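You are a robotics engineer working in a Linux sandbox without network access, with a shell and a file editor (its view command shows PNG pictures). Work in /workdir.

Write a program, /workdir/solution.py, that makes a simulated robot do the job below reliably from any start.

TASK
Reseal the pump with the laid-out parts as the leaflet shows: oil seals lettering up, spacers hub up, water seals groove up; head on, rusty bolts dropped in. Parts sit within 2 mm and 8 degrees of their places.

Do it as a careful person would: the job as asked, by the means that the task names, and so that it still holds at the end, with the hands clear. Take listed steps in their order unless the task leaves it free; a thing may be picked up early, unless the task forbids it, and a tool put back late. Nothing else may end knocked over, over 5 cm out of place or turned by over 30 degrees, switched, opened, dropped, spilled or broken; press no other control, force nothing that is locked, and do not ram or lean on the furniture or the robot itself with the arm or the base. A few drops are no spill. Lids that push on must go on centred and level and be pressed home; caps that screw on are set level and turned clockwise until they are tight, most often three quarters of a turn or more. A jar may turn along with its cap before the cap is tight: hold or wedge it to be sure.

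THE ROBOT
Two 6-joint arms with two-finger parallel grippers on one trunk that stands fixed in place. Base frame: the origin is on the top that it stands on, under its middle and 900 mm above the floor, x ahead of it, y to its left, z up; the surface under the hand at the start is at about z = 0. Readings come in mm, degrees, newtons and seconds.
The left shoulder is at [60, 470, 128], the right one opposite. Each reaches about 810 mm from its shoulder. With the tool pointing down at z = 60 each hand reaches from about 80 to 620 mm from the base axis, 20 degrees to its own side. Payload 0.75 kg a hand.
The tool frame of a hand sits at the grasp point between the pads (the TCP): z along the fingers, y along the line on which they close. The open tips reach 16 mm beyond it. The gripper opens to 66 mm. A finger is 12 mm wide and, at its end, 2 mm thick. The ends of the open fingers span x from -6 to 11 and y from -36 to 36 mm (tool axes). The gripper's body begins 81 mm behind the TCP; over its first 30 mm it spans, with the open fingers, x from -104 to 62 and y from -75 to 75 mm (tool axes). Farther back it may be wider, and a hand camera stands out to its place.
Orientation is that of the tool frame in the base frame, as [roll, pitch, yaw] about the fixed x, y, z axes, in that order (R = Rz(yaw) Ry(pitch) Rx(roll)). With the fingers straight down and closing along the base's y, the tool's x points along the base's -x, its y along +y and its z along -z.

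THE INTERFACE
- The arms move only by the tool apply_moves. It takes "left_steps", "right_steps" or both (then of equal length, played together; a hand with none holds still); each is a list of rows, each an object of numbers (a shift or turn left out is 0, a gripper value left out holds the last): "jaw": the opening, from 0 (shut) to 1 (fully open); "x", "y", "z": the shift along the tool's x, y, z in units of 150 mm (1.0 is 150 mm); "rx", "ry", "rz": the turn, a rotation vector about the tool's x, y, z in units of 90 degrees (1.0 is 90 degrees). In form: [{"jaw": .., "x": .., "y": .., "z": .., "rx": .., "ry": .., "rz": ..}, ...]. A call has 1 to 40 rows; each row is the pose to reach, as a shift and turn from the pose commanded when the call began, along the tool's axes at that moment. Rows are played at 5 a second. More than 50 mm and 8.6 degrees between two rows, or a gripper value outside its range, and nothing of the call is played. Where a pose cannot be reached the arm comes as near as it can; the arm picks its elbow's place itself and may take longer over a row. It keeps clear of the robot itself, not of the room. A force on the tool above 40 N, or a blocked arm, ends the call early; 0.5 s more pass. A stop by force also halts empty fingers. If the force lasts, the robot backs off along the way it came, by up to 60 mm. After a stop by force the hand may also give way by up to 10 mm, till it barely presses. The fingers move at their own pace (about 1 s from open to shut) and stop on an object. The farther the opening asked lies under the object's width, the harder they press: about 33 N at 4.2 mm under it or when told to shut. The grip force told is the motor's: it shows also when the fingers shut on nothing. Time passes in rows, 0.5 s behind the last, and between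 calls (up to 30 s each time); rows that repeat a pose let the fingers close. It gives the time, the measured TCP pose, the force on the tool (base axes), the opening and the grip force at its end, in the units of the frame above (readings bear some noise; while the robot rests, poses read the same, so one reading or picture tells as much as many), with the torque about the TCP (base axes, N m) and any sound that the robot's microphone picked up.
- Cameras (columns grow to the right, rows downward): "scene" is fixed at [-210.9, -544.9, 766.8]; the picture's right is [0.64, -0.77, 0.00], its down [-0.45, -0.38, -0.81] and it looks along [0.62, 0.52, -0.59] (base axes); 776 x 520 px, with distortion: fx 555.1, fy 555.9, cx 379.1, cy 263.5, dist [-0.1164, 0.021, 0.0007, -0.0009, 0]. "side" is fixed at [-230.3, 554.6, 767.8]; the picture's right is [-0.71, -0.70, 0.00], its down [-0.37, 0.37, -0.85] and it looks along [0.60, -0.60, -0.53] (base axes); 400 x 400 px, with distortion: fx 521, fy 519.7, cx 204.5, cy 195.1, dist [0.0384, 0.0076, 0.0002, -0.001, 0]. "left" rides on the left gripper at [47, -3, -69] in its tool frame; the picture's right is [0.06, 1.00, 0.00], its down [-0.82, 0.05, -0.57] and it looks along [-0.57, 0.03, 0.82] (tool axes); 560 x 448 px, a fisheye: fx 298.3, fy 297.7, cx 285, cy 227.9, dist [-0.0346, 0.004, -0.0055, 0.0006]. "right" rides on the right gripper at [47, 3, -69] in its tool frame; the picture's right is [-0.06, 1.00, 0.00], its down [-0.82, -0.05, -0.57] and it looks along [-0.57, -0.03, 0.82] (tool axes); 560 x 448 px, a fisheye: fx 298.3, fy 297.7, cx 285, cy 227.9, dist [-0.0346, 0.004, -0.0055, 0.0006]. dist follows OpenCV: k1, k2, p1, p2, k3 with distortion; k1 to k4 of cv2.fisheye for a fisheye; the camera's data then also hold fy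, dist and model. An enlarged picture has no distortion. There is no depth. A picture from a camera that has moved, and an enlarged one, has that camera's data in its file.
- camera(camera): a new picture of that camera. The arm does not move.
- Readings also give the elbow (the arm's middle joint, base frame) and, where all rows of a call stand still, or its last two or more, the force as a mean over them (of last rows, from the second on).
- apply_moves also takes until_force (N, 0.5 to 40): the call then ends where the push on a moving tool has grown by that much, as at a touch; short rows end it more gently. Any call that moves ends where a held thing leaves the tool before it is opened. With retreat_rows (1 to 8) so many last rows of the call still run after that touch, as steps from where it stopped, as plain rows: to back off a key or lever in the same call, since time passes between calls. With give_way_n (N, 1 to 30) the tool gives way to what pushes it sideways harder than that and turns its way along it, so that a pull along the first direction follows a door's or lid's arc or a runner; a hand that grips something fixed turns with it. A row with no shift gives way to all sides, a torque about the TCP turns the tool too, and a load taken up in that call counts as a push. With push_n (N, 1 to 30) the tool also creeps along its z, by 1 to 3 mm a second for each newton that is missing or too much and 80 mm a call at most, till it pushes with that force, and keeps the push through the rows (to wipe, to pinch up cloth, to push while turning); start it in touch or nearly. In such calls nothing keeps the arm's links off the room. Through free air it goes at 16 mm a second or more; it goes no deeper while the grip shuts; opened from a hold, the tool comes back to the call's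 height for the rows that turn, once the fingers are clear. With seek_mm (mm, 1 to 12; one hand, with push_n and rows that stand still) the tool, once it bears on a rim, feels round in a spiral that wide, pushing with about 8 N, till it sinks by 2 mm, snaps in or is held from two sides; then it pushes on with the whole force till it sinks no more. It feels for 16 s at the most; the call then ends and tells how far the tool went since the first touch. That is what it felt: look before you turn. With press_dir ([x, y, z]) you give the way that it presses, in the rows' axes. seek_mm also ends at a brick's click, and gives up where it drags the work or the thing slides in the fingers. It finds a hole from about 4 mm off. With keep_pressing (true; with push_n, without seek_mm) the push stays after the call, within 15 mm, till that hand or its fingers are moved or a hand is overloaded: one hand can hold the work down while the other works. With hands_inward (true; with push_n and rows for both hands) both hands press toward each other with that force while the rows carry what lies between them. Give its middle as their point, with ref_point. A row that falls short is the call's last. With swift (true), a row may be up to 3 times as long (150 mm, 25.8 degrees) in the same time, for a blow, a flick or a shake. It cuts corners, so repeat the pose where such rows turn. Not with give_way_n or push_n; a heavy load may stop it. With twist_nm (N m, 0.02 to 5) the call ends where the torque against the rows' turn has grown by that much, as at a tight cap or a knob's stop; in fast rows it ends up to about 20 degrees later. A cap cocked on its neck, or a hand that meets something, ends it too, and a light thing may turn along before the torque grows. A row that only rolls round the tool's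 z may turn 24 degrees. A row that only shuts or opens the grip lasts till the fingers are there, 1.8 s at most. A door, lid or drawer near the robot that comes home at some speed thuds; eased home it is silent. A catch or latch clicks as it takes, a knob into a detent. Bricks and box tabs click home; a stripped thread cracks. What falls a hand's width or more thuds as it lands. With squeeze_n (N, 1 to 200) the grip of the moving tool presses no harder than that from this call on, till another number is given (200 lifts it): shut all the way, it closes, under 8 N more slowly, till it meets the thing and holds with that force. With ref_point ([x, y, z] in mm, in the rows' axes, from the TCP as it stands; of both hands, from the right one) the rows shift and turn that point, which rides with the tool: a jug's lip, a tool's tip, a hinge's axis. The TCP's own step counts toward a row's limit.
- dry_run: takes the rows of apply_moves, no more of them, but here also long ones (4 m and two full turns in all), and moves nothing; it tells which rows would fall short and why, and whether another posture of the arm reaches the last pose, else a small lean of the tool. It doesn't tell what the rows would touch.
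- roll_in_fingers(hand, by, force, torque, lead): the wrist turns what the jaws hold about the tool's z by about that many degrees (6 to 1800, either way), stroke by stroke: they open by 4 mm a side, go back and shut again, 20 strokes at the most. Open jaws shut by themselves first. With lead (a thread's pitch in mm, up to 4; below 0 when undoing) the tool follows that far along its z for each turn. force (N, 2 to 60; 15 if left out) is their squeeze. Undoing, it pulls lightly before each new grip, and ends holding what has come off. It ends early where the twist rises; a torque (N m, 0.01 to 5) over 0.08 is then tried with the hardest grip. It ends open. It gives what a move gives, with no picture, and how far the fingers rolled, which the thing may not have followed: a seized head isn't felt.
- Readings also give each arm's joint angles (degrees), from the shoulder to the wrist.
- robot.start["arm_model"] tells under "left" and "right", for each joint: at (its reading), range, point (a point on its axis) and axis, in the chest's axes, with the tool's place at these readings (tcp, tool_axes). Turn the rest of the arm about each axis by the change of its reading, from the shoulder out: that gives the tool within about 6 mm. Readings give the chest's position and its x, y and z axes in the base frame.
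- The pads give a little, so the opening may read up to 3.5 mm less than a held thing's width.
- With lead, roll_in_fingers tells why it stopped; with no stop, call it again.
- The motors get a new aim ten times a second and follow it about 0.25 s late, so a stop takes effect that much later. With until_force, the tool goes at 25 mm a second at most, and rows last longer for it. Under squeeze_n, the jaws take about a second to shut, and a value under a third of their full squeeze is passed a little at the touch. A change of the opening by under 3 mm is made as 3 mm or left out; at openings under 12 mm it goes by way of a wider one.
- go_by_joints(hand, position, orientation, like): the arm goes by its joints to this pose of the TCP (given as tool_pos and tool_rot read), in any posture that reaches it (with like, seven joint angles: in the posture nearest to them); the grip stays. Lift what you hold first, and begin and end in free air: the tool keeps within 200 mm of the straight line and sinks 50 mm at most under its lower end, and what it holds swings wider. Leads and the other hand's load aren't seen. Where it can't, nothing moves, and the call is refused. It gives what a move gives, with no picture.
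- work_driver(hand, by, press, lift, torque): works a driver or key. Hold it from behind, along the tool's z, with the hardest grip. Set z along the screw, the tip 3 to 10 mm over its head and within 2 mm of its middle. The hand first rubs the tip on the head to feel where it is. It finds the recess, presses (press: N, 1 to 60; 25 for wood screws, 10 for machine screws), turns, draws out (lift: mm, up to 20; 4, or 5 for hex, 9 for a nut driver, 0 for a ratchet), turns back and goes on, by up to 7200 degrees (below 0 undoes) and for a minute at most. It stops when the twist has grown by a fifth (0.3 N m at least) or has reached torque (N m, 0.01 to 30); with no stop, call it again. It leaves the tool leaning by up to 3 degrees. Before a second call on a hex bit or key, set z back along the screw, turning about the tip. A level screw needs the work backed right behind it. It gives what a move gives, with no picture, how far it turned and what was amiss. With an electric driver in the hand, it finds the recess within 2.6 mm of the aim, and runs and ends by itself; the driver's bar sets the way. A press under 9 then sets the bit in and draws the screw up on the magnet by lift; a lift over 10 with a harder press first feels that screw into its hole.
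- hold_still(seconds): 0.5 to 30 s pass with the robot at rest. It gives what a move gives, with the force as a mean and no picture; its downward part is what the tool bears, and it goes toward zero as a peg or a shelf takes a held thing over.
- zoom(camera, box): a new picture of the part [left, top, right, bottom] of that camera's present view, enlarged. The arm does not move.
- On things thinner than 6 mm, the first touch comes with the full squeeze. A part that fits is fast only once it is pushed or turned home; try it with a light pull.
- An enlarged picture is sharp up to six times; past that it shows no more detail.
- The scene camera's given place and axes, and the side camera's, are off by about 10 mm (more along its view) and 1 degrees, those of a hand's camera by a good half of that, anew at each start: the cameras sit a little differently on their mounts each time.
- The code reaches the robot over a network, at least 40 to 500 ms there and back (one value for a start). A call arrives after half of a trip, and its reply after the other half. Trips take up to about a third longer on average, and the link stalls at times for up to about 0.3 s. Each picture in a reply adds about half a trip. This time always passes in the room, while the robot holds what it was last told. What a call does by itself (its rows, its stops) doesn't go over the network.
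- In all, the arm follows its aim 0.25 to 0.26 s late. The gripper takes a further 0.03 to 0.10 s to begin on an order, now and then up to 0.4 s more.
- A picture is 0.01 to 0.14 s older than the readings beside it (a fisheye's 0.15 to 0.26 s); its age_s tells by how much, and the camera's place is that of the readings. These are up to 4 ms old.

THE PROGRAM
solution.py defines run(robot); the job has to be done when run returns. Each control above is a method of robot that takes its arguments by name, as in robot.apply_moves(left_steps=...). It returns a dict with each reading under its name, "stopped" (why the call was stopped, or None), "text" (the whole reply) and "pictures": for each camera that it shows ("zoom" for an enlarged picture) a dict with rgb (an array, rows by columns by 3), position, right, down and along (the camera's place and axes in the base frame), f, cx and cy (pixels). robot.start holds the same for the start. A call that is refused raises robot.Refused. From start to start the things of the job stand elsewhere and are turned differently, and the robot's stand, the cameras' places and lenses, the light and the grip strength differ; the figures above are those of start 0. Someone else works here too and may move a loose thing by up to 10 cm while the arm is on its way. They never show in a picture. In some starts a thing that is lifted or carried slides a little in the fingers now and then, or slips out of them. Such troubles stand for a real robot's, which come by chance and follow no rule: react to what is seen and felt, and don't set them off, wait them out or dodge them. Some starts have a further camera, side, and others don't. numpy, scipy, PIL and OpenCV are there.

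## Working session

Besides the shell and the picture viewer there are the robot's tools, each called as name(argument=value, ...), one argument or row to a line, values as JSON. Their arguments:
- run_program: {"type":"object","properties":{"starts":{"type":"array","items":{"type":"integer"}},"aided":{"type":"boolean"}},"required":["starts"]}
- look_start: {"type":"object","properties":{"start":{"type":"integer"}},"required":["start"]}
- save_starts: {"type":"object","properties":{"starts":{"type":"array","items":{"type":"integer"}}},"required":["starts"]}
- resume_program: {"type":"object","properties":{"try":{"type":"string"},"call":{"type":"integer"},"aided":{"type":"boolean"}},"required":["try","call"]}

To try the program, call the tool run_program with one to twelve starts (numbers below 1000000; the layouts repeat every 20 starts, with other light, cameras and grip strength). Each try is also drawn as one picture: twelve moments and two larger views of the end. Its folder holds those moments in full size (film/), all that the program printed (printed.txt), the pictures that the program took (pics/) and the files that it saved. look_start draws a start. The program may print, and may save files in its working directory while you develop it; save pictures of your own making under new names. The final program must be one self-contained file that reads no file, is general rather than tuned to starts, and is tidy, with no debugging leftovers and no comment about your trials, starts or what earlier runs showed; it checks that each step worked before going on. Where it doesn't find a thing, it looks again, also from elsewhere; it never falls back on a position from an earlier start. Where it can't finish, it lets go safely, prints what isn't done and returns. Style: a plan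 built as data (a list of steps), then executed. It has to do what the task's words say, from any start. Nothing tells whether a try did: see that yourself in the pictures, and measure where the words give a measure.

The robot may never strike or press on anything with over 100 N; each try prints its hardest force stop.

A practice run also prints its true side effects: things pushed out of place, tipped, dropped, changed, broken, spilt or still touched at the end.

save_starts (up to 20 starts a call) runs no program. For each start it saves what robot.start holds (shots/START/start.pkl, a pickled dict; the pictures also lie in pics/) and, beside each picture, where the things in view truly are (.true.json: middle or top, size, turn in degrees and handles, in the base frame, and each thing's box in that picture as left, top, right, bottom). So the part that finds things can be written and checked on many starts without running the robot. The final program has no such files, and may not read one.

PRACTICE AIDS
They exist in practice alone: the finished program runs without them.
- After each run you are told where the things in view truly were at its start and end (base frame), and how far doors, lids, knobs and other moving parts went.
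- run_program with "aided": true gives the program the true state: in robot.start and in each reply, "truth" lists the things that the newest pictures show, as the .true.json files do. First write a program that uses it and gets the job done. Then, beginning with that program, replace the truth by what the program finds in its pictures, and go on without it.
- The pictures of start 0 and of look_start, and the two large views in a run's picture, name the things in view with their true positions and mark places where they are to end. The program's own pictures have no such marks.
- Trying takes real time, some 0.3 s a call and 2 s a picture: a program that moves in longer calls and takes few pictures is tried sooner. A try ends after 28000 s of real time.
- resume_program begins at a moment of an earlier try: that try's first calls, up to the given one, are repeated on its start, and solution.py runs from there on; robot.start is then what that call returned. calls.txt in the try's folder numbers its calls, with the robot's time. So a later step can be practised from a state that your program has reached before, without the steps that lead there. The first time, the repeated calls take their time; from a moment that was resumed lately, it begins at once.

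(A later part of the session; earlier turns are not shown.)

run_program(
  starts=[40,41,42,43,44,45,46,47,35,30,34,38],
)

```text
start 40: the program ran to its end; ended at 1564 s after 689 calls; force stops 0; side effects: none; picture: runs/030_start40/film.png
truly, at the start (base frame, mm): oil seal middle [211.0, -197.0, 2.0], turned 63.0 degrees; oil seal middle [441.0, 84.0, 2.0], turned 178.0 degrees; oil seal middle [355.0, 98.0, 2.0], turned 126.0 degrees; clean brass spacer middle [289.0, 27.0, 4.0], turned -12.0 degrees; clean brass spacer middle [439.0, 29.0, 4.0], turned 81.0 degrees; scuffed brass spacer middle [371.0, -260.0, 4.0], turned -100.0 degrees; water seal middle [343.0, -88.0, 4.0], turned -48.0 degrees; water seal middle [491.0, 51.0, 3.0], turned 167.0 degrees; water seal middle [265.0, -181.0, 3.0], turned -9.0 degrees; brass pump head middle [550.0, -29.0, 24.0], turned -9.0 degrees; rusty bolt middle [423.0, -32.0, 4.0], turned -19.0 degrees; rusty bolt middle [350.0, 10.0, 4.0], turned 0.0 degrees; rusty bolt middle [278.0, -18.0, 4.0], turned -179.0 degrees; rusty bolt middle [223.0, 19.0, 4.0], turned -124.0 degrees; rusty bolt middle [215.0, -69.0, 4.0], turned -72.0 degrees; right pump plunger middle [390.0, 180.0, 84.0], slid to -3.5 (shut -4.0, open 4.0)
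truly, at the end (base frame, mm): oil seal middle [390.0, 240.0, 84.0], turned 164.0 degrees; oil seal middle [390.0, 210.0, 84.0], turned 88.0 degrees; oil seal middle [390.0, 180.0, 84.0], turned -34.0 degrees; clean brass spacer middle [390.0, 210.0, 91.0], turned 49.0 degrees; clean brass spacer middle [390.0, 240.0, 91.0], turned 42.0 degrees; scuffed brass spacer middle [362.0, 206.0, 86.0], turned 78.0 degrees; water seal middle [391.0, 160.0, 91.0], turned 107.0 degrees; water seal middle [400.0, 180.0, 93.0], turned 100.0 degrees; water seal middle [393.0, 182.0, 103.0], turned 91.0 degrees; brass pump head middle [550.0, -29.0, 24.0], turned -9.0 degrees; rusty bolt middle [423.0, -32.0, 4.0], turned -19.0 degrees; rusty bolt middle [350.0, 10.0, 4.0], turned 0.0 degrees; rusty bolt middle [278.0, -18.0, 4.0], turned -179.0 degrees; rusty bolt middle [223.0, 19.0, 4.0], turned -124.0 degrees; rusty bolt middle [215.0, -69.0, 4.0], turned -72.0 degrees; seal carrier middle [350.0, -400.0, 6.0], turned -70.0 degrees
truly, parts that move: right pump plunger slides from -4 (shut) to 4 (open) mm: -3.5 at the start, -4.2 to 3.8 on the way, -4.2 at the end; torn carton flap turns from 0 (shut) to 120 (open) degrees: -0 at the start, -2.7 to -0 on the way, -2.7 at the end; middle pump plunger slides from -4 (shut) to 4 (open) mm: 3.5 at the start, -4.2 to 3.5 on the way, -4.2 at the end; left pump plunger slides from -4 (shut) to 4 (open) mm: -0 at the start, -4.2 to -0 on the way, -4.2 at the end; pump hand wheel turns from 0 (shut) to 360 (open) degrees: 0 at the start, 0 to 0 on the way, 0 at the end
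...X..X calls 689 real 2732 cpu 98 rss 352

start 41: the program ran to its end; ended at 1299 s after 623 calls; force stops 0; side effects: manifold is still touched; water seal does not stay where it was left; manifold does not stay where it was left; valve plug does not stay where it was left; brass spacer does not stay where it was left; picture: runs/030_start41/film.png
truly, at the start (base frame, mm): oil seal middle [324.0, -214.0, 2.0], turned -2.0 degrees; oil seal middle [276.0, -209.0, 2.0], turned 106.0 degrees; oil seal middle [318.0, -80.0, 4.0], turned 34.0 degrees; clean brass spacer middle [543.0, -61.0, 4.0], turned -45.0 degrees; clean brass spacer middle [452.0, 40.0, 4.0], turned 134.0 degrees; scuffed brass spacer middle [463.0, -279.0, 4.0], turned 82.0 degrees; water seal middle [217.0, 67.0, 3.0], turned -147.0 degrees; water seal middle [390.0, -218.0, 3.0], turned 125.0 degrees; water seal middle [365.0, 61.0, 3.0], turned -22.0 degrees; brass pump head middle [561.0, 75.0, 24.0], turned 42.0 degrees; rusty bolt middle [475.0, -30.0, 4.0], turned 13.0 degrees; rusty bolt middle [322.0, 21.0, 4.0], turned -4.0 degrees; rusty bolt middle [285.0, -20.0, 4.0], turned -172.0 degrees; rusty bolt middle [227.0, 15.0, 4.0], turned -86.0 degrees; rusty bolt middle [319.0, -133.0, 4.0], turned -80.0 degrees; right pump plunger middle [390.0, 180.0, 84.0], slid to -3.5 (shut -4.0, open 4.0)
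truly, at the end (base frame, mm): oil seal middle [390.0, 240.0, 84.0], turned 35.0 degrees; oil seal middle [390.0, 210.0, 84.0], turned -161.0 degrees; oil seal middle [390.0, 180.0, 84.0], turned 100.0 degrees; clean brass spacer middle [390.0, 239.0, 91.0], turned -144.0 degrees; clean brass spacer middle [390.0, 210.0, 91.0], turned 79.0 degrees; scuffed brass spacer middle [390.0, 179.0, 93.0], turned -152.0 degrees; water seal middle [399.0, 192.0, 91.0], turned -7.0 degrees; water seal middle [404.0, 247.0, 91.0], turned 163.0 degrees; water seal middle [407.0, 221.0, 89.0], turned 36.0 degrees; brass pump head middle [394.0, 213.0, 122.0], turned -97.0 degrees; rusty bolt middle [475.0, -30.0, 4.0], turned 13.0 degrees; rusty bolt middle [322.0, 21.0, 4.0], turned -4.0 degrees; rusty bolt middle [285.0, -20.0, 4.0], turned -172.0 degrees; rusty bolt middle [227.0, 15.0, 4.0], turned -86.0 degrees; rusty bolt middle [319.0, -133.0, 4.0], turned -80.0 degrees; valve plug middle [393.0, 216.0, 149.0], turned -97.0 degrees
truly, parts that move: right pump plunger slides from -4 (shut) to 4 (open) mm: -3.5 at the start, -4.2 to -3.5 on the way, -4.2 at the end; torn carton flap turns from 0 (shut) to 120 (open) degrees: -0 at the start, -0 to -0 on the way, -0 at the end; middle pump plunger slides from -4 (shut) to 4 (open) mm: 3.5 at the start, -4.2 to 3.5 on the way, -4.2 at the end; left pump plunger slides from -4 (shut) to 4 (open) mm: -0 at the start, -4.2 to -0 on the way, -4.2 at the end
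.........T calls 623 real 3503 cpu 51 rss 377

start 42: the program ran to its end; ended at 1468 s after 636 calls; force stops 0; side effects: none; picture: runs/030_start42/film.png
truly, at the start (base frame, mm): oil seal middle [329.0, -233.0, 2.0], turned -99.0 degrees; oil seal middle [224.0, -145.0, 2.0], turned 34.0 degrees; oil seal middle [358.0, -76.0, 4.0], turned 111.0 degrees; clean brass spacer middle [393.0, -234.0, 4.0], turned -95.0 degrees; clean brass spacer middle [407.0, 60.0, 4.0], turned 178.0 degrees; scuffed brass spacer middle [296.0, -141.0, 4.0], turned 29.0 degrees; water seal middle [226.0, -193.0, 3.0], turned 178.0 degrees; water seal middle [457.0, 82.0, 3.0], turned -98.0 degrees; water seal middle [363.0, 59.0, 3.0], turned -125.0 degrees; brass pump head middle [544.0, -20.0, 24.0], turned -31.0 degrees; rusty bolt middle [405.0, -74.0, 4.0], turned 22.0 degrees; rusty bolt middle [426.0, -1.0, 4.0], turned -31.0 degrees; rusty bolt middle [286.0, 24.0, 4.0], turned 158.0 degrees; rusty bolt middle [230.0, 16.0, 4.0], turned -96.0 degrees; rusty bolt middle [221.0, -60.0, 4.0], turned -89.0 degrees; right pump plunger middle [390.0, 180.0, 84.0], slid to -3.5 (shut -4.0, open 4.0)
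truly, at the end (base frame, mm): oil seal middle [390.0, 240.0, 84.0], turned 1.0 degrees; oil seal middle [390.0, 210.0, 84.0], turned 103.0 degrees; oil seal middle [390.0, 180.0, 84.0], turned 58.0 degrees; clean brass spacer middle [390.0, 240.0, 91.0], turned 37.0 degrees; clean brass spacer middle [390.0, 210.0, 91.0], turned -145.0 degrees; scuffed brass spacer middle [390.0, 180.0, 91.0], turned 127.0 degrees; water seal middle [390.0, 240.0, 97.0], turned -82.0 degrees; water seal middle [390.0, 210.0, 97.0], turned 161.0 degrees; water seal middle [390.0, 180.0, 97.0], turned -112.0 degrees; brass pump head middle [391.0, 209.0, 106.0], turned -90.0 degrees; rusty bolt middle [368.0, 209.0, 102.0], turned 63.0 degrees; rusty bolt middle [369.0, 263.0, 102.0], turned 74.0 degrees; rusty bolt middle [413.0, 263.0, 102.0], turned -169.0 degrees; rusty bolt middle [413.0, 156.0, 102.0], turned -123.0 degrees; rusty bolt middle [368.0, 156.0, 102.0], turned 58.0 degrees; tiny o-ring middle [228.0, -412.0, 5.0], turned -82.0 degrees
truly, parts that move: right pump plunger slides from -4 (shut) to 4 (open) mm: -3.5 at the start, -4.2 to -3.5 on the way, -4.2 at the end; pump hand wheel turns from 0 (shut) to 360 (open) degrees: 0 at the start, 0 to 0 on the way, 0 at the end; torn carton flap turns from 0 (shut) to 120 (open) degrees: -0 at the start, -0 to -0 on the way, -0 at the end; left pump plunger slides from -4 (shut) to 4 (open) mm: -0 at the start, -4.2 to -0 on the way, -4.2 at the end; middle pump plunger slides from -4 (shut) to 4 (open) mm: 3.5 at the start, -4.2 to 3.5 on the way, -4.2 at the end
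...............X calls 636 real 2822 cpu 50 rss 347

start 43: the program ran to its end; ended at 1788 s after 770 calls; force stops 0; side effects: none; picture: runs/030_start43/film.png
truly, at the start (base frame, mm): oil seal middle [325.0, -45.0, 3.0], turned 65.0 degrees; oil seal middle [214.0, 89.0, 2.0], turned -62.0 degrees; oil seal middle [220.0, -160.0, 2.0], turned 7.0 degrees; clean brass spacer middle [456.0, -284.0, 4.0], turned -76.0 degrees; clean brass spacer middle [538.0, -102.0, 4.0], turned 89.0 degrees; scuffed brass spacer middle [292.0, -221.0, 4.0], turned -155.0 degrees; water seal middle [464.0, -224.0, 3.0], turned 48.0 degrees; water seal middle [287.0, -157.0, 3.0], turned -109.0 degrees; water seal middle [377.0, 61.0, 3.0], turned 144.0 degrees; brass pump head middle [482.0, 50.0, 24.0], turned 30.0 degrees; rusty bolt middle [410.0, -44.0, 4.0], turned 8.0 degrees; rusty bolt middle [374.0, 16.0, 4.0], turned -17.0 degrees; rusty bolt middle [281.0, -3.0, 4.0], turned 165.0 degrees; rusty bolt middle [219.0, 20.0, 4.0], turned -90.0 degrees; rusty bolt middle [211.0, -37.0, 4.0], turned -93.0 degrees; right pump plunger middle [390.0, 180.0, 84.0], slid to -3.5 (shut -4.0, open 4.0)
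truly, at the end (base frame, mm): oil seal middle [390.0, 180.0, 84.0], turned 75.0 degrees; oil seal middle [390.0, 240.0, 84.0], turned 54.0 degrees; oil seal middle [390.0, 210.0, 84.0], turned 115.0 degrees; clean brass spacer middle [390.0, 240.0, 91.0], turned 67.0 degrees; clean brass spacer middle [390.0, 210.0, 91.0], turned -143.0 degrees; scuffed brass spacer middle [390.0, 180.0, 91.0], turned -68.0 degrees; water seal middle [390.0, 240.0, 97.0], turned -174.0 degrees; water seal middle [390.0, 210.0, 97.0], turned -6.0 degrees; water seal middle [390.0, 180.0, 97.0], turned -160.0 degrees; brass pump head middle [389.0, 211.0, 106.0], turned -90.0 degrees; rusty bolt middle [368.0, 210.0, 92.0], turned 55.0 degrees; rusty bolt middle [367.0, 265.0, 92.0], turned 57.0 degrees; rusty bolt middle [412.0, 264.0, 92.0], turned -124.0 degrees; rusty bolt middle [412.0, 156.0, 92.0], turned -124.0 degrees; rusty bolt middle [367.0, 156.0, 92.0], turned 56.0 degrees; tiny o-ring middle [247.0, -429.0, 5.0], turned -74.0 degrees
truly, parts that move: right pump plunger slides from -4 (shut) to 4 (open) mm: -3.5 at the start, -4.2 to -3.5 on the way, -4.2 at the end; pump hand wheel turns from 0 (shut) to 360 (open) degrees: 0 at the start, 0 to 0 on the way, 0 at the end; torn carton flap turns from 0 (shut) to 120 (open) degrees: -0 at the start, -0 to -0 on the way, -0 at the end; left pump plunger slides from -4 (shut) to 4 (open) mm: -0 at the start, -4.2 to -0 on the way, -4.2 at the end; middle pump plunger slides from -4 (shut) to 4 (open) mm: 3.5 at the start, -4.2 to 3.5 on the way, -4.2 at the end; press ram slides from 0 (shut) to 50 (open) mm: -0 at the start, -0 to -0 on the way, -0 at the end
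................ calls 770 real 3181 cpu 68 rss 346

start 44: the program ran to its end; ended at 1539 s after 740 calls; force stops 0; side effects: none; picture: runs/030_start44/film.png
truly, at the start (base frame, mm): oil seal middle [503.0, 139.0, 2.0], turned -124.0 degrees; oil seal middle [526.0, -23.0, 2.0], turned -17.0 degrees; oil seal middle [306.0, -132.0, 2.0], turned 90.0 degrees; clean brass spacer middle [410.0, -167.0, 4.0], turned 95.0 degrees; clean brass spacer middle [458.0, 103.0, 4.0], turned 89.0 degrees; scuffed brass spacer middle [300.0, 70.0, 4.0], turned -90.0 degrees; water seal middle [235.0, -158.0, 3.0], turned -61.0 degrees; water seal middle [344.0, 131.0, 3.0], turned -89.0 degrees; water seal middle [267.0, -81.0, 4.0], turned -110.0 degrees; brass pump head middle [490.0, 40.0, 24.0], turned 0.0 degrees; rusty bolt middle [443.0, -18.0, 4.0], turned -9.0 degrees; rusty bolt middle [385.0, 88.0, 4.0], turned 13.0 degrees; rusty bolt middle [275.0, 31.0, 4.0], turned -175.0 degrees; rusty bolt middle [219.0, 59.0, 4.0], turned -100.0 degrees; rusty bolt middle [227.0, -28.0, 4.0], turned -90.0 degrees; right pump plunger middle [390.0, 230.0, 84.0], slid to -3.5 (shut -4.0, open 4.0)
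truly, at the end (base frame, mm): oil seal middle [390.0, 230.0, 84.0], turned 144.0 degrees; oil seal middle [390.0, 260.0, 84.0], turned 144.0 degrees; oil seal middle [390.0, 290.0, 84.0], turned 174.0 degrees; clean brass spacer middle [390.0, 290.0, 91.0], turned -143.0 degrees; clean brass spacer middle [390.0, 260.0, 91.0], turned 128.0 degrees; scuffed brass spacer middle [389.0, 230.0, 91.0], turned -31.0 degrees; water seal middle [390.0, 290.0, 97.0], turned 36.0 degrees; water seal middle [390.0, 230.0, 97.0], turned 177.0 degrees; water seal middle [390.0, 260.0, 97.0], turned -91.0 degrees; brass pump head middle [389.0, 260.0, 106.0], turned -90.0 degrees; rusty bolt middle [368.0, 260.0, 92.0], turned 101.0 degrees; rusty bolt middle [367.0, 206.0, 92.0], turned 56.0 degrees; rusty bolt middle [412.0, 314.0, 92.0], turned -102.0 degrees; rusty bolt middle [412.0, 206.0, 92.0], turned -169.0 degrees; rusty bolt middle [367.0, 313.0, 92.0], turned 56.0 degrees; valve plug middle [389.0, 290.0, 133.0], turned -90.0 degrees
truly, parts that move: right pump plunger slides from -4 (shut) to 4 (open) mm: -3.5 at the start, -4.2 to -3.5 on the way, -4.2 at the end; left pump plunger slides from -4 (shut) to 4 (open) mm: -0 at the start, -4.2 to -0 on the way, -4.2 at the end; torn carton flap turns from 0 (shut) to 120 (open) degrees: -0 at the start, -0 to -0 on the way, -0 at the end; middle pump plunger slides from -4 (shut) to 4 (open) mm: 3.5 at the start, -4.2 to 3.5 on the way, -4.2 at the end
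................ calls 740 real 2963 cpu 59 rss 356

start 45: the program ran to its end; ended at 1444 s after 688 calls; force stops 0; side effects: none; picture: runs/030_start45/film.png
truly, at the start (base frame, mm): oil seal middle [266.0, 28.0, 2.0], turned 95.0 degrees; oil seal middle [223.0, -130.0, 2.0], turned -174.0 degrees; oil seal middle [263.0, -54.0, 4.0], turned -7.0 degrees; clean brass spacer middle [422.0, 19.0, 4.0], turned -173.0 degrees; clean brass spacer middle [373.0, 57.0, 4.0], turned -162.0 degrees; scuffed brass spacer middle [480.0, -241.0, 4.0], turned -98.0 degrees; water seal middle [312.0, -159.0, 3.0], turned 11.0 degrees; water seal middle [524.0, 95.0, 3.0], turned -38.0 degrees; water seal middle [412.0, -232.0, 3.0], turned 58.0 degrees; brass pump head middle [541.0, -42.0, 24.0], turned 173.0 degrees; rusty bolt middle [428.0, -68.0, 4.0], turned 16.0 degrees; rusty bolt middle [338.0, 18.0, 4.0], turned 4.0 degrees; rusty bolt middle [271.0, -9.0, 4.0], turned -176.0 degrees; rusty bolt middle [221.0, 10.0, 4.0], turned -88.0 degrees; rusty bolt middle [230.0, -50.0, 4.0], turned -90.0 degrees; right pump plunger middle [390.0, 180.0, 84.0], slid to -3.5 (shut -4.0, open 4.0)
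truly, at the end (base frame, mm): oil seal middle [390.0, 180.0, 84.0], turned 159.0 degrees; oil seal middle [390.0, 240.0, 84.0], turned -105.0 degrees; oil seal middle [390.0, 210.0, 84.0], turned -63.0 degrees; clean brass spacer middle [390.0, 240.0, 91.0], turned 143.0 degrees; clean brass spacer middle [390.0, 210.0, 91.0], turned -112.0 degrees; scuffed brass spacer middle [390.0, 180.0, 91.0], turned 36.0 degrees; water seal middle [390.0, 210.0, 97.0], turned 80.0 degrees; water seal middle [390.0, 180.0, 97.0], turned -114.0 degrees; water seal middle [390.0, 240.0, 97.0], turned -175.0 degrees; brass pump head middle [389.0, 211.0, 106.0], turned -90.0 degrees; rusty bolt middle [368.0, 210.0, 92.0], turned 68.0 degrees; rusty bolt middle [367.0, 157.0, 92.0], turned 79.0 degrees; rusty bolt middle [412.0, 264.0, 92.0], turned -79.0 degrees; rusty bolt middle [412.0, 156.0, 92.0], turned 34.0 degrees; rusty bolt middle [367.0, 265.0, 92.0], turned 34.0 degrees; tiny o-ring middle [249.0, -452.0, 5.0], turned -75.0 degrees
truly, parts that move: right pump plunger slides from -4 (shut) to 4 (open) mm: -3.5 at the start, -4.2 to -3.5 on the way, -4.2 at the end; pump hand wheel turns from 0 (shut) to 360 (open) degrees: 0 at the start, 0 to 0 on the way, 0 at the end; torn carton flap turns from 0 (shut) to 120 (open) degrees: -0 at the start, -0 to -0 on the way, -0 at the end; middle pump plunger slides from -4 (shut) to 4 (open) mm: 3.5 at the start, -4.2 to 3.5 on the way, -4.2 at the end; left pump plunger slides from -4 (shut) to 4 (open) mm: -0 at the start, -4.2 to -0 on the way, -4.2 at the end
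................ calls 688 real 2801 cpu 54 rss 347

start 46: the program ran to its end; ended at 1621 s after 850 calls; force stops 2, the hardest at 40 N; side effects: none; picture: runs/030_start46/film.png
truly, at the start (base frame, mm): oil seal middle [379.0, 84.0, 2.0], turned 142.0 degrees; oil seal middle [223.0, 1.0, 4.0], turned -49.0 degrees; oil seal middle [298.0, -168.0, 2.0], turned 160.0 degrees; clean brass spacer middle [267.0, 96.0, 4.0], turned 45.0 degrees; clean brass spacer middle [223.0, -142.0, 4.0], turned 71.0 degrees; scuffed brass spacer middle [413.0, 28.0, 4.0], turned -52.0 degrees; water seal middle [226.0, -46.0, 3.0], turned 171.0 degrees; water seal middle [461.0, 64.0, 3.0], turned 39.0 degrees; water seal middle [239.0, -292.0, 3.0], turned 13.0 degrees; brass pump head middle [548.0, 14.0, 24.0], turned -80.0 degrees; rusty bolt middle [452.0, -62.0, 4.0], turned 20.0 degrees; rusty bolt middle [434.0, -11.0, 4.0], turned -2.0 degrees; rusty bolt middle [386.0, -72.0, 4.0], turned 168.0 degrees; rusty bolt middle [300.0, 7.0, 4.0], turned -90.0 degrees; rusty bolt middle [340.0, -141.0, 4.0], turned -86.0 degrees; middle pump plunger middle [390.0, 210.0, 91.0], slid to 3.5 (shut -4.0, open 4.0)
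truly, at the end (base frame, mm): oil seal middle [390.0, 180.0, 84.0], turned 81.0 degrees; oil seal middle [390.0, 240.0, 84.0], turned -107.0 degrees; clean brass spacer middle [390.0, 209.0, 91.0], turned 66.0 degrees; clean brass spacer middle [522.0, 233.0, 13.0], turned 168.0 degrees; scuffed brass spacer middle [390.0, 180.0, 91.0], turned -75.0 degrees; water seal middle [390.0, 180.0, 98.0], turned -170.0 degrees; water seal middle [392.0, 223.0, 92.0], turned -4.0 degrees; water seal middle [390.0, 240.0, 89.0], turned -40.0 degrees; brass pump head middle [391.0, 215.0, 113.0], turned -93.0 degrees; rusty bolt middle [452.0, -62.0, 4.0], turned 20.0 degrees; rusty bolt middle [434.0, -11.0, 4.0], turned -2.0 degrees; rusty bolt middle [386.0, -72.0, 4.0], turned 168.0 degrees; rusty bolt middle [300.0, 7.0, 4.0], turned -90.0 degrees; rusty bolt middle [340.0, -141.0, 4.0], turned -86.0 degrees; valve plug middle [391.0, 218.0, 139.0], turned -93.0 degrees; valve plug middle [390.0, 188.0, 142.0], turned -93.0 degrees
truly, parts that move: middle pump plunger slides from -4 (shut) to 4 (open) mm: 3.5 at the start, -4.2 to 3.5 on the way, -3.7 at the end; pump hand wheel turns from 0 (shut) to 360 (open) degrees: 0 at the start, 0 to 0 on the way, 0 at the end; torn carton flap turns from 0 (shut) to 120 (open) degrees: -0 at the start, -0 to -0 on the way, -0 at the end; right pump plunger slides from -4 (shut) to 4 (open) mm: -3.5 at the start, -4.2 to -3.5 on the way, -4.2 at the end; left pump plunger slides from -4 (shut) to 4 (open) mm: -0 at the start, -4.2 to 4.2 on the way, -4.2 at the end
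.....X...T calls 850 real 3481 cpu 82 rss 360

start 47: the program ran to its end; ended at 1379 s after 700 calls; force stops 0; side effects: none; picture: runs/030_start47/film.png
truly, at the start (base frame, mm): oil seal middle [427.0, -263.0, 2.0], turned -118.0 degrees; oil seal middle [306.0, -250.0, 2.0], turned -25.0 degrees; oil seal middle [455.0, 58.0, 2.0], turned -33.0 degrees; clean brass spacer middle [403.0, -4.0, 4.0], turned -16.0 degrees; clean brass spacer middle [247.0, -211.0, 4.0], turned -30.0 degrees; scuffed brass spacer middle [367.0, 62.0, 4.0], turned -169.0 degrees; water seal middle [302.0, -72.0, 4.0], turned 129.0 degrees; water seal middle [471.0, 7.0, 3.0], turned -169.0 degrees; water seal middle [538.0, -92.0, 3.0], turned 92.0 degrees; brass pump head middle [543.0, 47.0, 24.0], turned 80.0 degrees; rusty bolt middle [476.0, -52.0, 4.0], turned 22.0 degrees; rusty bolt middle [307.0, 35.0, 4.0], turned -10.0 degrees; rusty bolt middle [293.0, -22.0, 4.0], turned -166.0 degrees; rusty bolt middle [242.0, 10.0, 4.0], turned -94.0 degrees; rusty bolt middle [228.0, -53.0, 4.0], turned -85.0 degrees; right pump plunger middle [390.0, 180.0, 84.0], slid to -3.5 (shut -4.0, open 4.0)
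truly, at the end (base frame, mm): oil seal middle [390.0, 240.0, 84.0], turned 8.0 degrees; oil seal middle [390.0, 210.0, 84.0], turned 76.0 degrees; clean brass spacer middle [390.0, 210.0, 91.0], turned -52.0 degrees; clean brass spacer middle [390.0, 240.0, 91.0], turned 68.0 degrees; scuffed brass spacer middle [390.0, 180.0, 91.0], turned -112.0 degrees; water seal middle [390.0, 180.0, 97.0], turned 73.0 degrees; water seal middle [390.0, 210.0, 97.0], turned -43.0 degrees; water seal middle [390.0, 240.0, 97.0], turned 170.0 degrees; brass pump head middle [390.0, 210.0, 106.0], turned -90.0 degrees; rusty bolt middle [368.0, 210.0, 92.0], turned 34.0 degrees; rusty bolt middle [412.0, 264.0, 92.0], turned -101.0 degrees; rusty bolt middle [368.0, 156.0, 92.0], turned 68.0 degrees; rusty bolt middle [413.0, 156.0, 92.0], turned -124.0 degrees; rusty bolt middle [368.0, 264.0, 92.0], turned 65.0 degrees; valve plug middle [390.0, 240.0, 133.0], turned -90.0 degrees; tiny o-ring middle [244.0, -459.0, 5.0], turned -98.0 degrees
truly, parts that move: right pump plunger slides from -4 (shut) to 4 (open) mm: -3.5 at the start, -4.2 to -3.5 on the way, -4.2 at the end; torn carton flap turns from 0 (shut) to 120 (open) degrees: -0 at the start, -0 to -0 on the way, -0 at the end; left pump plunger slides from -4 (shut) to 4 (open) mm: -0 at the start, -4.2 to -0 on the way, -4.2 at the end; middle pump plunger slides from -4 (shut) to 4 (open) mm: 3.5 at the start, -4.2 to 3.5 on the way, -4.2 at the end; pump hand wheel turns from 0 (shut) to 360 (open) degrees: 0 at the start, 0 to 0 on the way, 0 at the end
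................ calls 700 real 3006 cpu 56 rss 364

start 35: the program ran to its end; ended at 1565 s after 772 calls; force stops 0; side effects: none; picture: runs/030_start35/film.png
truly, at the start (base frame, mm): oil seal middle [223.0, -113.0, 2.0], turned -62.0 degrees; oil seal middle [395.0, 8.0, 2.0], turned -83.0 degrees; oil seal middle [523.0, -62.0, 2.0], turned 7.0 degrees; clean brass spacer middle [288.0, -80.0, 6.0], turned -49.0 degrees; clean brass spacer middle [245.0, -161.0, 4.0], turned 160.0 degrees; scuffed brass spacer middle [388.0, 69.0, 4.0], turned -89.0 degrees; water seal middle [347.0, -79.0, 4.0], turned 169.0 degrees; water seal middle [539.0, 78.0, 3.0], turned 138.0 degrees; water seal middle [479.0, 94.0, 3.0], turned 81.0 degrees; brass pump head middle [534.0, 11.0, 24.0], turned -4.0 degrees; rusty bolt middle [396.0, -32.0, 4.0], turned 5.0 degrees; rusty bolt middle [310.0, 20.0, 4.0], turned -3.0 degrees; rusty bolt middle [276.0, -22.0, 4.0], turned -178.0 degrees; rusty bolt middle [260.0, 22.0, 4.0], turned -87.0 degrees; rusty bolt middle [212.0, 4.0, 4.0], turned -97.0 degrees; right pump plunger middle [390.0, 180.0, 84.0], slid to -3.5 (shut -4.0, open 4.0)
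truly, at the end (base frame, mm): oil seal middle [390.0, 210.0, 84.0], turned 12.0 degrees; oil seal middle [390.0, 240.0, 84.0], turned 57.0 degrees; clean brass spacer middle [390.0, 210.0, 91.0], turned 7.0 degrees; clean brass spacer middle [390.0, 240.0, 91.0], turned -98.0 degrees; scuffed brass spacer middle [390.0, 180.0, 91.0], turned -155.0 degrees; water seal middle [390.0, 240.0, 97.0], turned -109.0 degrees; water seal middle [390.0, 210.0, 97.0], turned -95.0 degrees; water seal middle [390.0, 180.0, 97.0], turned 8.0 degrees; brass pump head middle [389.0, 211.0, 106.0], turned -90.0 degrees; rusty bolt middle [368.0, 211.0, 92.0], turned 56.0 degrees; rusty bolt middle [367.0, 156.0, 92.0], turned 56.0 degrees; rusty bolt middle [367.0, 265.0, 92.0], turned 79.0 degrees; rusty bolt middle [412.0, 264.0, 92.0], turned -101.0 degrees; rusty bolt middle [412.0, 156.0, 92.0], turned -124.0 degrees; valve plug middle [389.0, 241.0, 133.0], turned -90.0 degrees; seal carrier middle [350.0, -400.0, 6.0], turned -70.0 degrees
truly, parts that move: right pump plunger slides from -4 (shut) to 4 (open) mm: -3.5 at the start, -4.2 to -3.5 on the way, -4.2 at the end; torn carton flap turns from 0 (shut) to 120 (open) degrees: -0 at the start, -0 to -0 on the way, -0 at the end; pump hand wheel turns from 0 (shut) to 360 (open) degrees: 0 at the start, 0 to 0 on the way, 0 at the end; left pump plunger slides from -4 (shut) to 4 (open) mm: -0 at the start, -4.2 to -0 on the way, -4.2 at the end; middle pump plunger slides from -4 (shut) to 4 (open) mm: 3.5 at the start, -4.2 to 3.5 on the way, -4.2 at the end
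................ calls 772 real 3042 cpu 68 rss 347

start 30: the program ran to its end; ended at 1586 s after 689 calls; force stops 1, the hardest at 40 N; side effects: none; picture: runs/030_start30/film.png
truly, at the start (base frame, mm): oil seal middle [329.0, -211.0, 2.0], turned -171.0 degrees; oil seal middle [478.0, 38.0, 2.0], turned 149.0 degrees; oil seal middle [273.0, -170.0, 2.0], turned 35.0 degrees; clean brass spacer middle [427.0, -85.0, 4.0], turned 97.0 degrees; clean brass spacer middle [329.0, -3.0, 4.0], turned 83.0 degrees; scuffed brass spacer middle [416.0, -9.0, 4.0], turned -29.0 degrees; water seal middle [216.0, 33.0, 3.0], turned -169.0 degrees; water seal middle [237.0, -273.0, 3.0], turned -116.0 degrees; water seal middle [387.0, -261.0, 3.0], turned 116.0 degrees; brass pump head middle [527.0, -82.0, 24.0], turned -2.0 degrees; rusty bolt middle [389.0, -128.0, 4.0], turned -8.0 degrees; rusty bolt middle [375.0, 39.0, 4.0], turned -2.0 degrees; rusty bolt middle [280.0, -48.0, 4.0], turned 178.0 degrees; rusty bolt middle [222.0, -35.0, 4.0], turned -93.0 degrees; rusty bolt middle [221.0, -144.0, 4.0], turned -75.0 degrees; middle pump plunger middle [390.0, 160.0, 91.0], slid to 3.5 (shut -4.0, open 4.0)
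truly, at the end (base frame, mm): oil seal middle [390.0, 190.0, 84.0], turned -58.0 degrees; oil seal middle [390.0, 130.0, 84.0], turned -174.0 degrees; oil seal middle [390.0, 160.0, 84.0], turned 144.0 degrees; clean brass spacer middle [390.0, 190.0, 91.0], turned -173.0 degrees; clean brass spacer middle [390.0, 160.0, 91.0], turned 125.0 degrees; scuffed brass spacer middle [390.0, 130.0, 91.0], turned -68.0 degrees; water seal middle [390.0, 130.0, 97.0], turned 177.0 degrees; water seal middle [390.0, 160.0, 97.0], turned -5.0 degrees; water seal middle [390.0, 190.0, 97.0], turned -158.0 degrees; brass pump head middle [390.0, 160.0, 106.0], turned -89.0 degrees; rusty bolt middle [368.0, 160.0, 92.0], turned 57.0 degrees; rusty bolt middle [412.0, 214.0, 92.0], turned -124.0 degrees; rusty bolt middle [368.0, 106.0, 92.0], turned 57.0 degrees; rusty bolt middle [412.0, 106.0, 92.0], turned -100.0 degrees; rusty bolt middle [367.0, 214.0, 92.0], turned 33.0 degrees; tiny o-ring middle [229.0, -479.0, 5.0], turned -83.0 degrees
truly, parts that move: middle pump plunger slides from -4 (shut) to 4 (open) mm: 3.5 at the start, -4.2 to 3.5 on the way, -4.2 at the end; torn carton flap turns from 0 (shut) to 120 (open) degrees: -0 at the start, -0 to -0 on the way, -0 at the end; left pump plunger slides from -4 (shut) to 4 (open) mm: -0 at the start, -4.2 to -0 on the way, -4.2 at the end; right pump plunger slides from -4 (shut) to 4 (open) mm: -3.5 at the start, -4.2 to -3.5 on the way, -4.2 at the end
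................ calls 689 real 2956 cpu 58 rss 348

start 34: the program ran to its end; ended at 1431 s after 642 calls; force stops 0; side effects: none; picture: runs/030_start34/film.png
truly, at the start (base frame, mm): oil seal middle [411.0, 182.0, 2.0], turned 56.0 degrees; oil seal middle [261.0, -119.0, 2.0], turned -174.0 degrees; oil seal middle [375.0, 43.0, 2.0], turned 27.0 degrees; clean brass spacer middle [533.0, -103.0, 4.0], turned 34.0 degrees; clean brass spacer middle [414.0, 129.0, 4.0], turned 133.0 degrees; scuffed brass spacer middle [561.0, -17.0, 4.0], turned -92.0 degrees; water seal middle [275.0, -162.0, 3.0], turned -40.0 degrees; water seal middle [223.0, -29.0, 3.0], turned 101.0 degrees; water seal middle [533.0, 112.0, 3.0], turned -82.0 degrees; brass pump head middle [543.0, 186.0, 24.0], turned -174.0 degrees; rusty bolt middle [510.0, 36.0, 4.0], turned 25.0 degrees; rusty bolt middle [480.0, 107.0, 4.0], turned 17.0 degrees; rusty bolt middle [271.0, 123.0, 4.0], turned 179.0 degrees; rusty bolt middle [227.0, 120.0, 4.0], turned -96.0 degrees; rusty bolt middle [217.0, 47.0, 4.0], turned -66.0 degrees; middle pump plunger middle [390.0, 310.0, 91.0], slid to 3.5 (shut -4.0, open 4.0)
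truly, at the end (base frame, mm): oil seal middle [390.0, 280.0, 84.0], turned -22.0 degrees; oil seal middle [390.0, 340.0, 84.0], turned -68.0 degrees; oil seal middle [390.0, 310.0, 84.0], turned 77.0 degrees; clean brass spacer middle [390.0, 340.0, 91.0], turned 142.0 degrees; clean brass spacer middle [390.0, 310.0, 91.0], turned 172.0 degrees; scuffed brass spacer middle [390.0, 280.0, 91.0], turned -98.0 degrees; water seal middle [390.0, 340.0, 97.0], turned 30.0 degrees; water seal middle [390.0, 280.0, 97.0], turned 105.0 degrees; water seal middle [390.0, 310.0, 97.0], turned -159.0 degrees; brass pump head middle [390.0, 310.0, 106.0], turned -89.0 degrees; rusty bolt middle [368.0, 310.0, 92.0], turned 57.0 degrees; rusty bolt middle [367.0, 364.0, 92.0], turned -79.0 degrees; rusty bolt middle [412.0, 364.0, 92.0], turned -101.0 degrees; rusty bolt middle [413.0, 256.0, 92.0], turned -124.0 degrees; rusty bolt middle [368.0, 256.0, 92.0], turned 79.0 degrees; valve plug middle [390.0, 340.0, 133.0], turned -89.0 degrees
truly, parts that move: middle pump plunger slides from -4 (shut) to 4 (open) mm: 3.5 at the start, -4.2 to 3.5 on the way, -4.2 at the end; left pump plunger slides from -4 (shut) to 4 (open) mm: -0 at the start, -4.2 to -0 on the way, -4.2 at the end; torn carton flap turns from 0 (shut) to 120 (open) degrees: -0 at the start, -0 to -0 on the way, -0 at the end; right pump plunger slides from -4 (shut) to 4 (open) mm: -3.5 at the start, -4.2 to -3.5 on the way, -4.2 at the end
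................ calls 642 real 2844 cpu 52 rss 346

start 38: the program ran to its end; ended at 1563 s after 774 calls; force stops 0; side effects: none; picture: runs/030_start38/film.png
truly, at the start (base frame, mm): oil seal middle [218.0, -76.0, 2.0], turned -92.0 degrees; oil seal middle [457.0, 3.0, 3.0], turned 43.0 degrees; oil seal middle [442.0, -188.0, 2.0], turned -38.0 degrees; clean brass spacer middle [373.0, -234.0, 4.0], turned -27.0 degrees; clean brass spacer middle [297.0, -120.0, 4.0], turned 35.0 degrees; scuffed brass spacer middle [345.0, 116.0, 4.0], turned 7.0 degrees; water seal middle [441.0, 143.0, 3.0], turned 172.0 degrees; water seal middle [284.0, 14.0, 3.0], turned 81.0 degrees; water seal middle [557.0, 0.0, 3.0], turned -168.0 degrees; brass pump head middle [569.0, 146.0, 24.0], turned -1.0 degrees; rusty bolt middle [422.0, 66.0, 4.0], turned -7.0 degrees; rusty bolt middle [347.0, 70.0, 4.0], turned -23.0 degrees; rusty bolt middle [289.0, 63.0, 4.0], turned 165.0 degrees; rusty bolt middle [210.0, 62.0, 4.0], turned -89.0 degrees; rusty bolt middle [216.0, 6.0, 4.0], turned -71.0 degrees; right pump plunger middle [390.0, 230.0, 84.0], slid to -3.5 (shut -4.0, open 4.0)
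truly, at the end (base frame, mm): oil seal middle [390.0, 230.0, 84.0], turned -75.0 degrees; oil seal middle [390.0, 260.0, 84.0], turned 112.0 degrees; oil seal middle [390.0, 290.0, 84.0], turned 67.0 degrees; clean brass spacer middle [391.0, 290.0, 91.0], turned 97.0 degrees; clean brass spacer middle [390.0, 260.0, 91.0], turned 127.0 degrees; scuffed brass spacer middle [390.0, 230.0, 91.0], turned -36.0 degrees; water seal middle [390.0, 230.0, 97.0], turned -145.0 degrees; water seal middle [390.0, 260.0, 97.0], turned 98.0 degrees; water seal middle [390.0, 290.0, 97.0], turned -99.0 degrees; brass pump head middle [391.0, 259.0, 106.0], turned -90.0 degrees; rusty bolt middle [369.0, 259.0, 92.0], turned 56.0 degrees; rusty bolt middle [368.0, 313.0, 92.0], turned 57.0 degrees; rusty bolt middle [413.0, 313.0, 92.0], turned -124.0 degrees; rusty bolt middle [413.0, 205.0, 92.0], turned -124.0 degrees; rusty bolt middle [368.0, 205.0, 92.0], turned 56.0 degrees; valve plug middle [391.0, 289.0, 133.0], turned -90.0 degrees
truly, parts that move: right pump plunger slides from -4 (shut) to 4 (open) mm: -3.5 at the start, -4.2 to -3.5 on the way, -4.2 at the end; left pump plunger slides from -4 (shut) to 4 (open) mm: -0 at the start, -4.2 to -0 on the way, -4.2 at the end; torn carton flap turns from 0 (shut) to 120 (open) degrees: -0 at the start, -0 to -0 on the way, -0 at the end; middle pump plunger slides from -4 (shut) to 4 (open) mm: 3.5 at the start, -4.2 to 3.5 on the way, -3.9 at the end
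................ calls 774 real 3238 cpu 61 rss 347
```

```bash
cd /workdir; cat /tmp/seg.sh; for s in 40 41 42 46; do echo "##### $s"; grep -n -E "STEP|FAILED|TIME CAP" runs/030_start$s/out.txt | cut -c1-200; done
```

```text
#!/bin/bash
# seg run from to [width]
awk -F'[][]' -v a=$2 -v b=$3 '$2>=a && $2<=b' /workdir/runs/$1/out.txt | sed -E 's/stopped in row [0-9]+ //; s/\(the readings.*//; s/; the comm.*//; s/ +/ /g; s/\[ /[/g' | cut -c1-${4:-150}
##### 40
1:[0] === STEP oil seal on plunger 1 t 0 real 0 cpu 0
22:[85] === STEP oil seal on plunger 2 t 209 real 437 cpu 23
33:[107] === STEP oil seal on plunger 3 t 254 real 525 cpu 24
48:[153] === STEP scuffed spacer on plunger 1 t 348 real 688 cpu 26
78:[335] FAILED Lost('no scuffed spacer was found')
79:[337] === STEP clean spacer on plunger 2 t 774 real 1426 cpu 55
89:[355] === STEP clean spacer on plunger 3 t 810 real 1498 cpu 57
99:[376] === STEP water seal on plunger 1 t 848 real 1561 cpu 59
173:[687] FAILED Lost('no water seal was found')
##### 41
1:[0] === STEP oil seal on plunger 1 t 0 real 0 cpu 1
26:[105] === STEP oil seal on plunger 2 t 222 real 481 cpu 24
41:[146] === STEP oil seal on plunger 3 t 300 real 627 cpu 26
56:[182] === STEP scuffed spacer on plunger 1 t 369 real 757 cpu 28
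70:[215] === STEP clean spacer on plunger 2 t 435 real 884 cpu 31
80:[236] === STEP clean spacer on plunger 3 t 468 real 956 cpu 33
97:[281] === STEP water seal on plunger 1 t 550 real 1102 cpu 36
106:[303] === STEP water seal on plunger 2 t 587 real 1167 cpu 37
118:[341] === STEP water seal on plunger 3 t 646 real 1281 cpu 39
135:[380] === STEP head on the pump t 722 real 1418 cpu 42
231:[623] TIME CAP
##### 42
1:[0] === STEP oil seal on plunger 1 t 0 real 0 cpu 0
26:[95] === STEP oil seal on plunger 2 t 241 real 493 cpu 24
41:[132] === STEP oil seal on plunger 3 t 325 real 652 cpu 26
56:[177] === STEP scuffed spacer on plunger 1 t 424 real 811 cpu 28
70:[209] === STEP clean spacer on plunger 2 t 497 real 951 cpu 31
80:[229] === STEP clean spacer on plunger 3 t 537 real 1035 cpu 33
94:[268] === STEP water seal on plunger 1 t 625 real 1192 cpu 36
108:[313] === STEP water seal on plunger 2 t 711 real 1353 cpu 38
121:[355] === STEP water seal on plunger 3 t 796 real 1503 cpu 40
135:[393] === STEP head on the pump t 880 real 1626 cpu 42
161:[451] === STEP bolt in boss 1 t 1033 real 2054 cpu 43
177:[489] === STEP bolt in boss 2 t 1123 real 2231 cpu 45
191:[517] === STEP bolt in boss 3 t 1182 real 2366 cpu 45
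208:[553] === STEP bolt in boss 4 t 1268 real 2510 cpu 47
225:[587] === STEP bolt in boss 5 t 1352 real 2651 cpu 48
243:[625] === STEP all bolts down t 1439 real 2790 cpu 49
245:[634] FAILED Failed('the left arm was stopped on its way')
##### 46
1:[0] === STEP oil seal on plunger 1 t 0 real 0 cpu 0
26:[97] === STEP oil seal on plunger 2 t 208 real 487 cpu 27
37:[118] === STEP oil seal on plunger 3 t 247 real 569 cpu 28
52:[155] === STEP scuffed spacer on plunger 1 t 322 real 719 cpu 30
62:[175] === STEP clean spacer on plunger 2 t 352 real 795 cpu 32
72:[196] === STEP clean spacer on plunger 3 t 383 real 873 cpu 34
146:[500] FAILED Failed('the clean spacer does not go onto its plunger')
147:[502] === STEP water seal on plunger 1 t 947 real 1946 cpu 67
160:[536] === STEP water seal on plunger 2 t 1002 real 2044 cpu 69
180:[601] === STEP water seal on plunger 3 t 1103 real 2213 cpu 72
219:[736] === STEP head on the pump t 1341 real 2663 cpu 78
264:[850] TIME CAP
```

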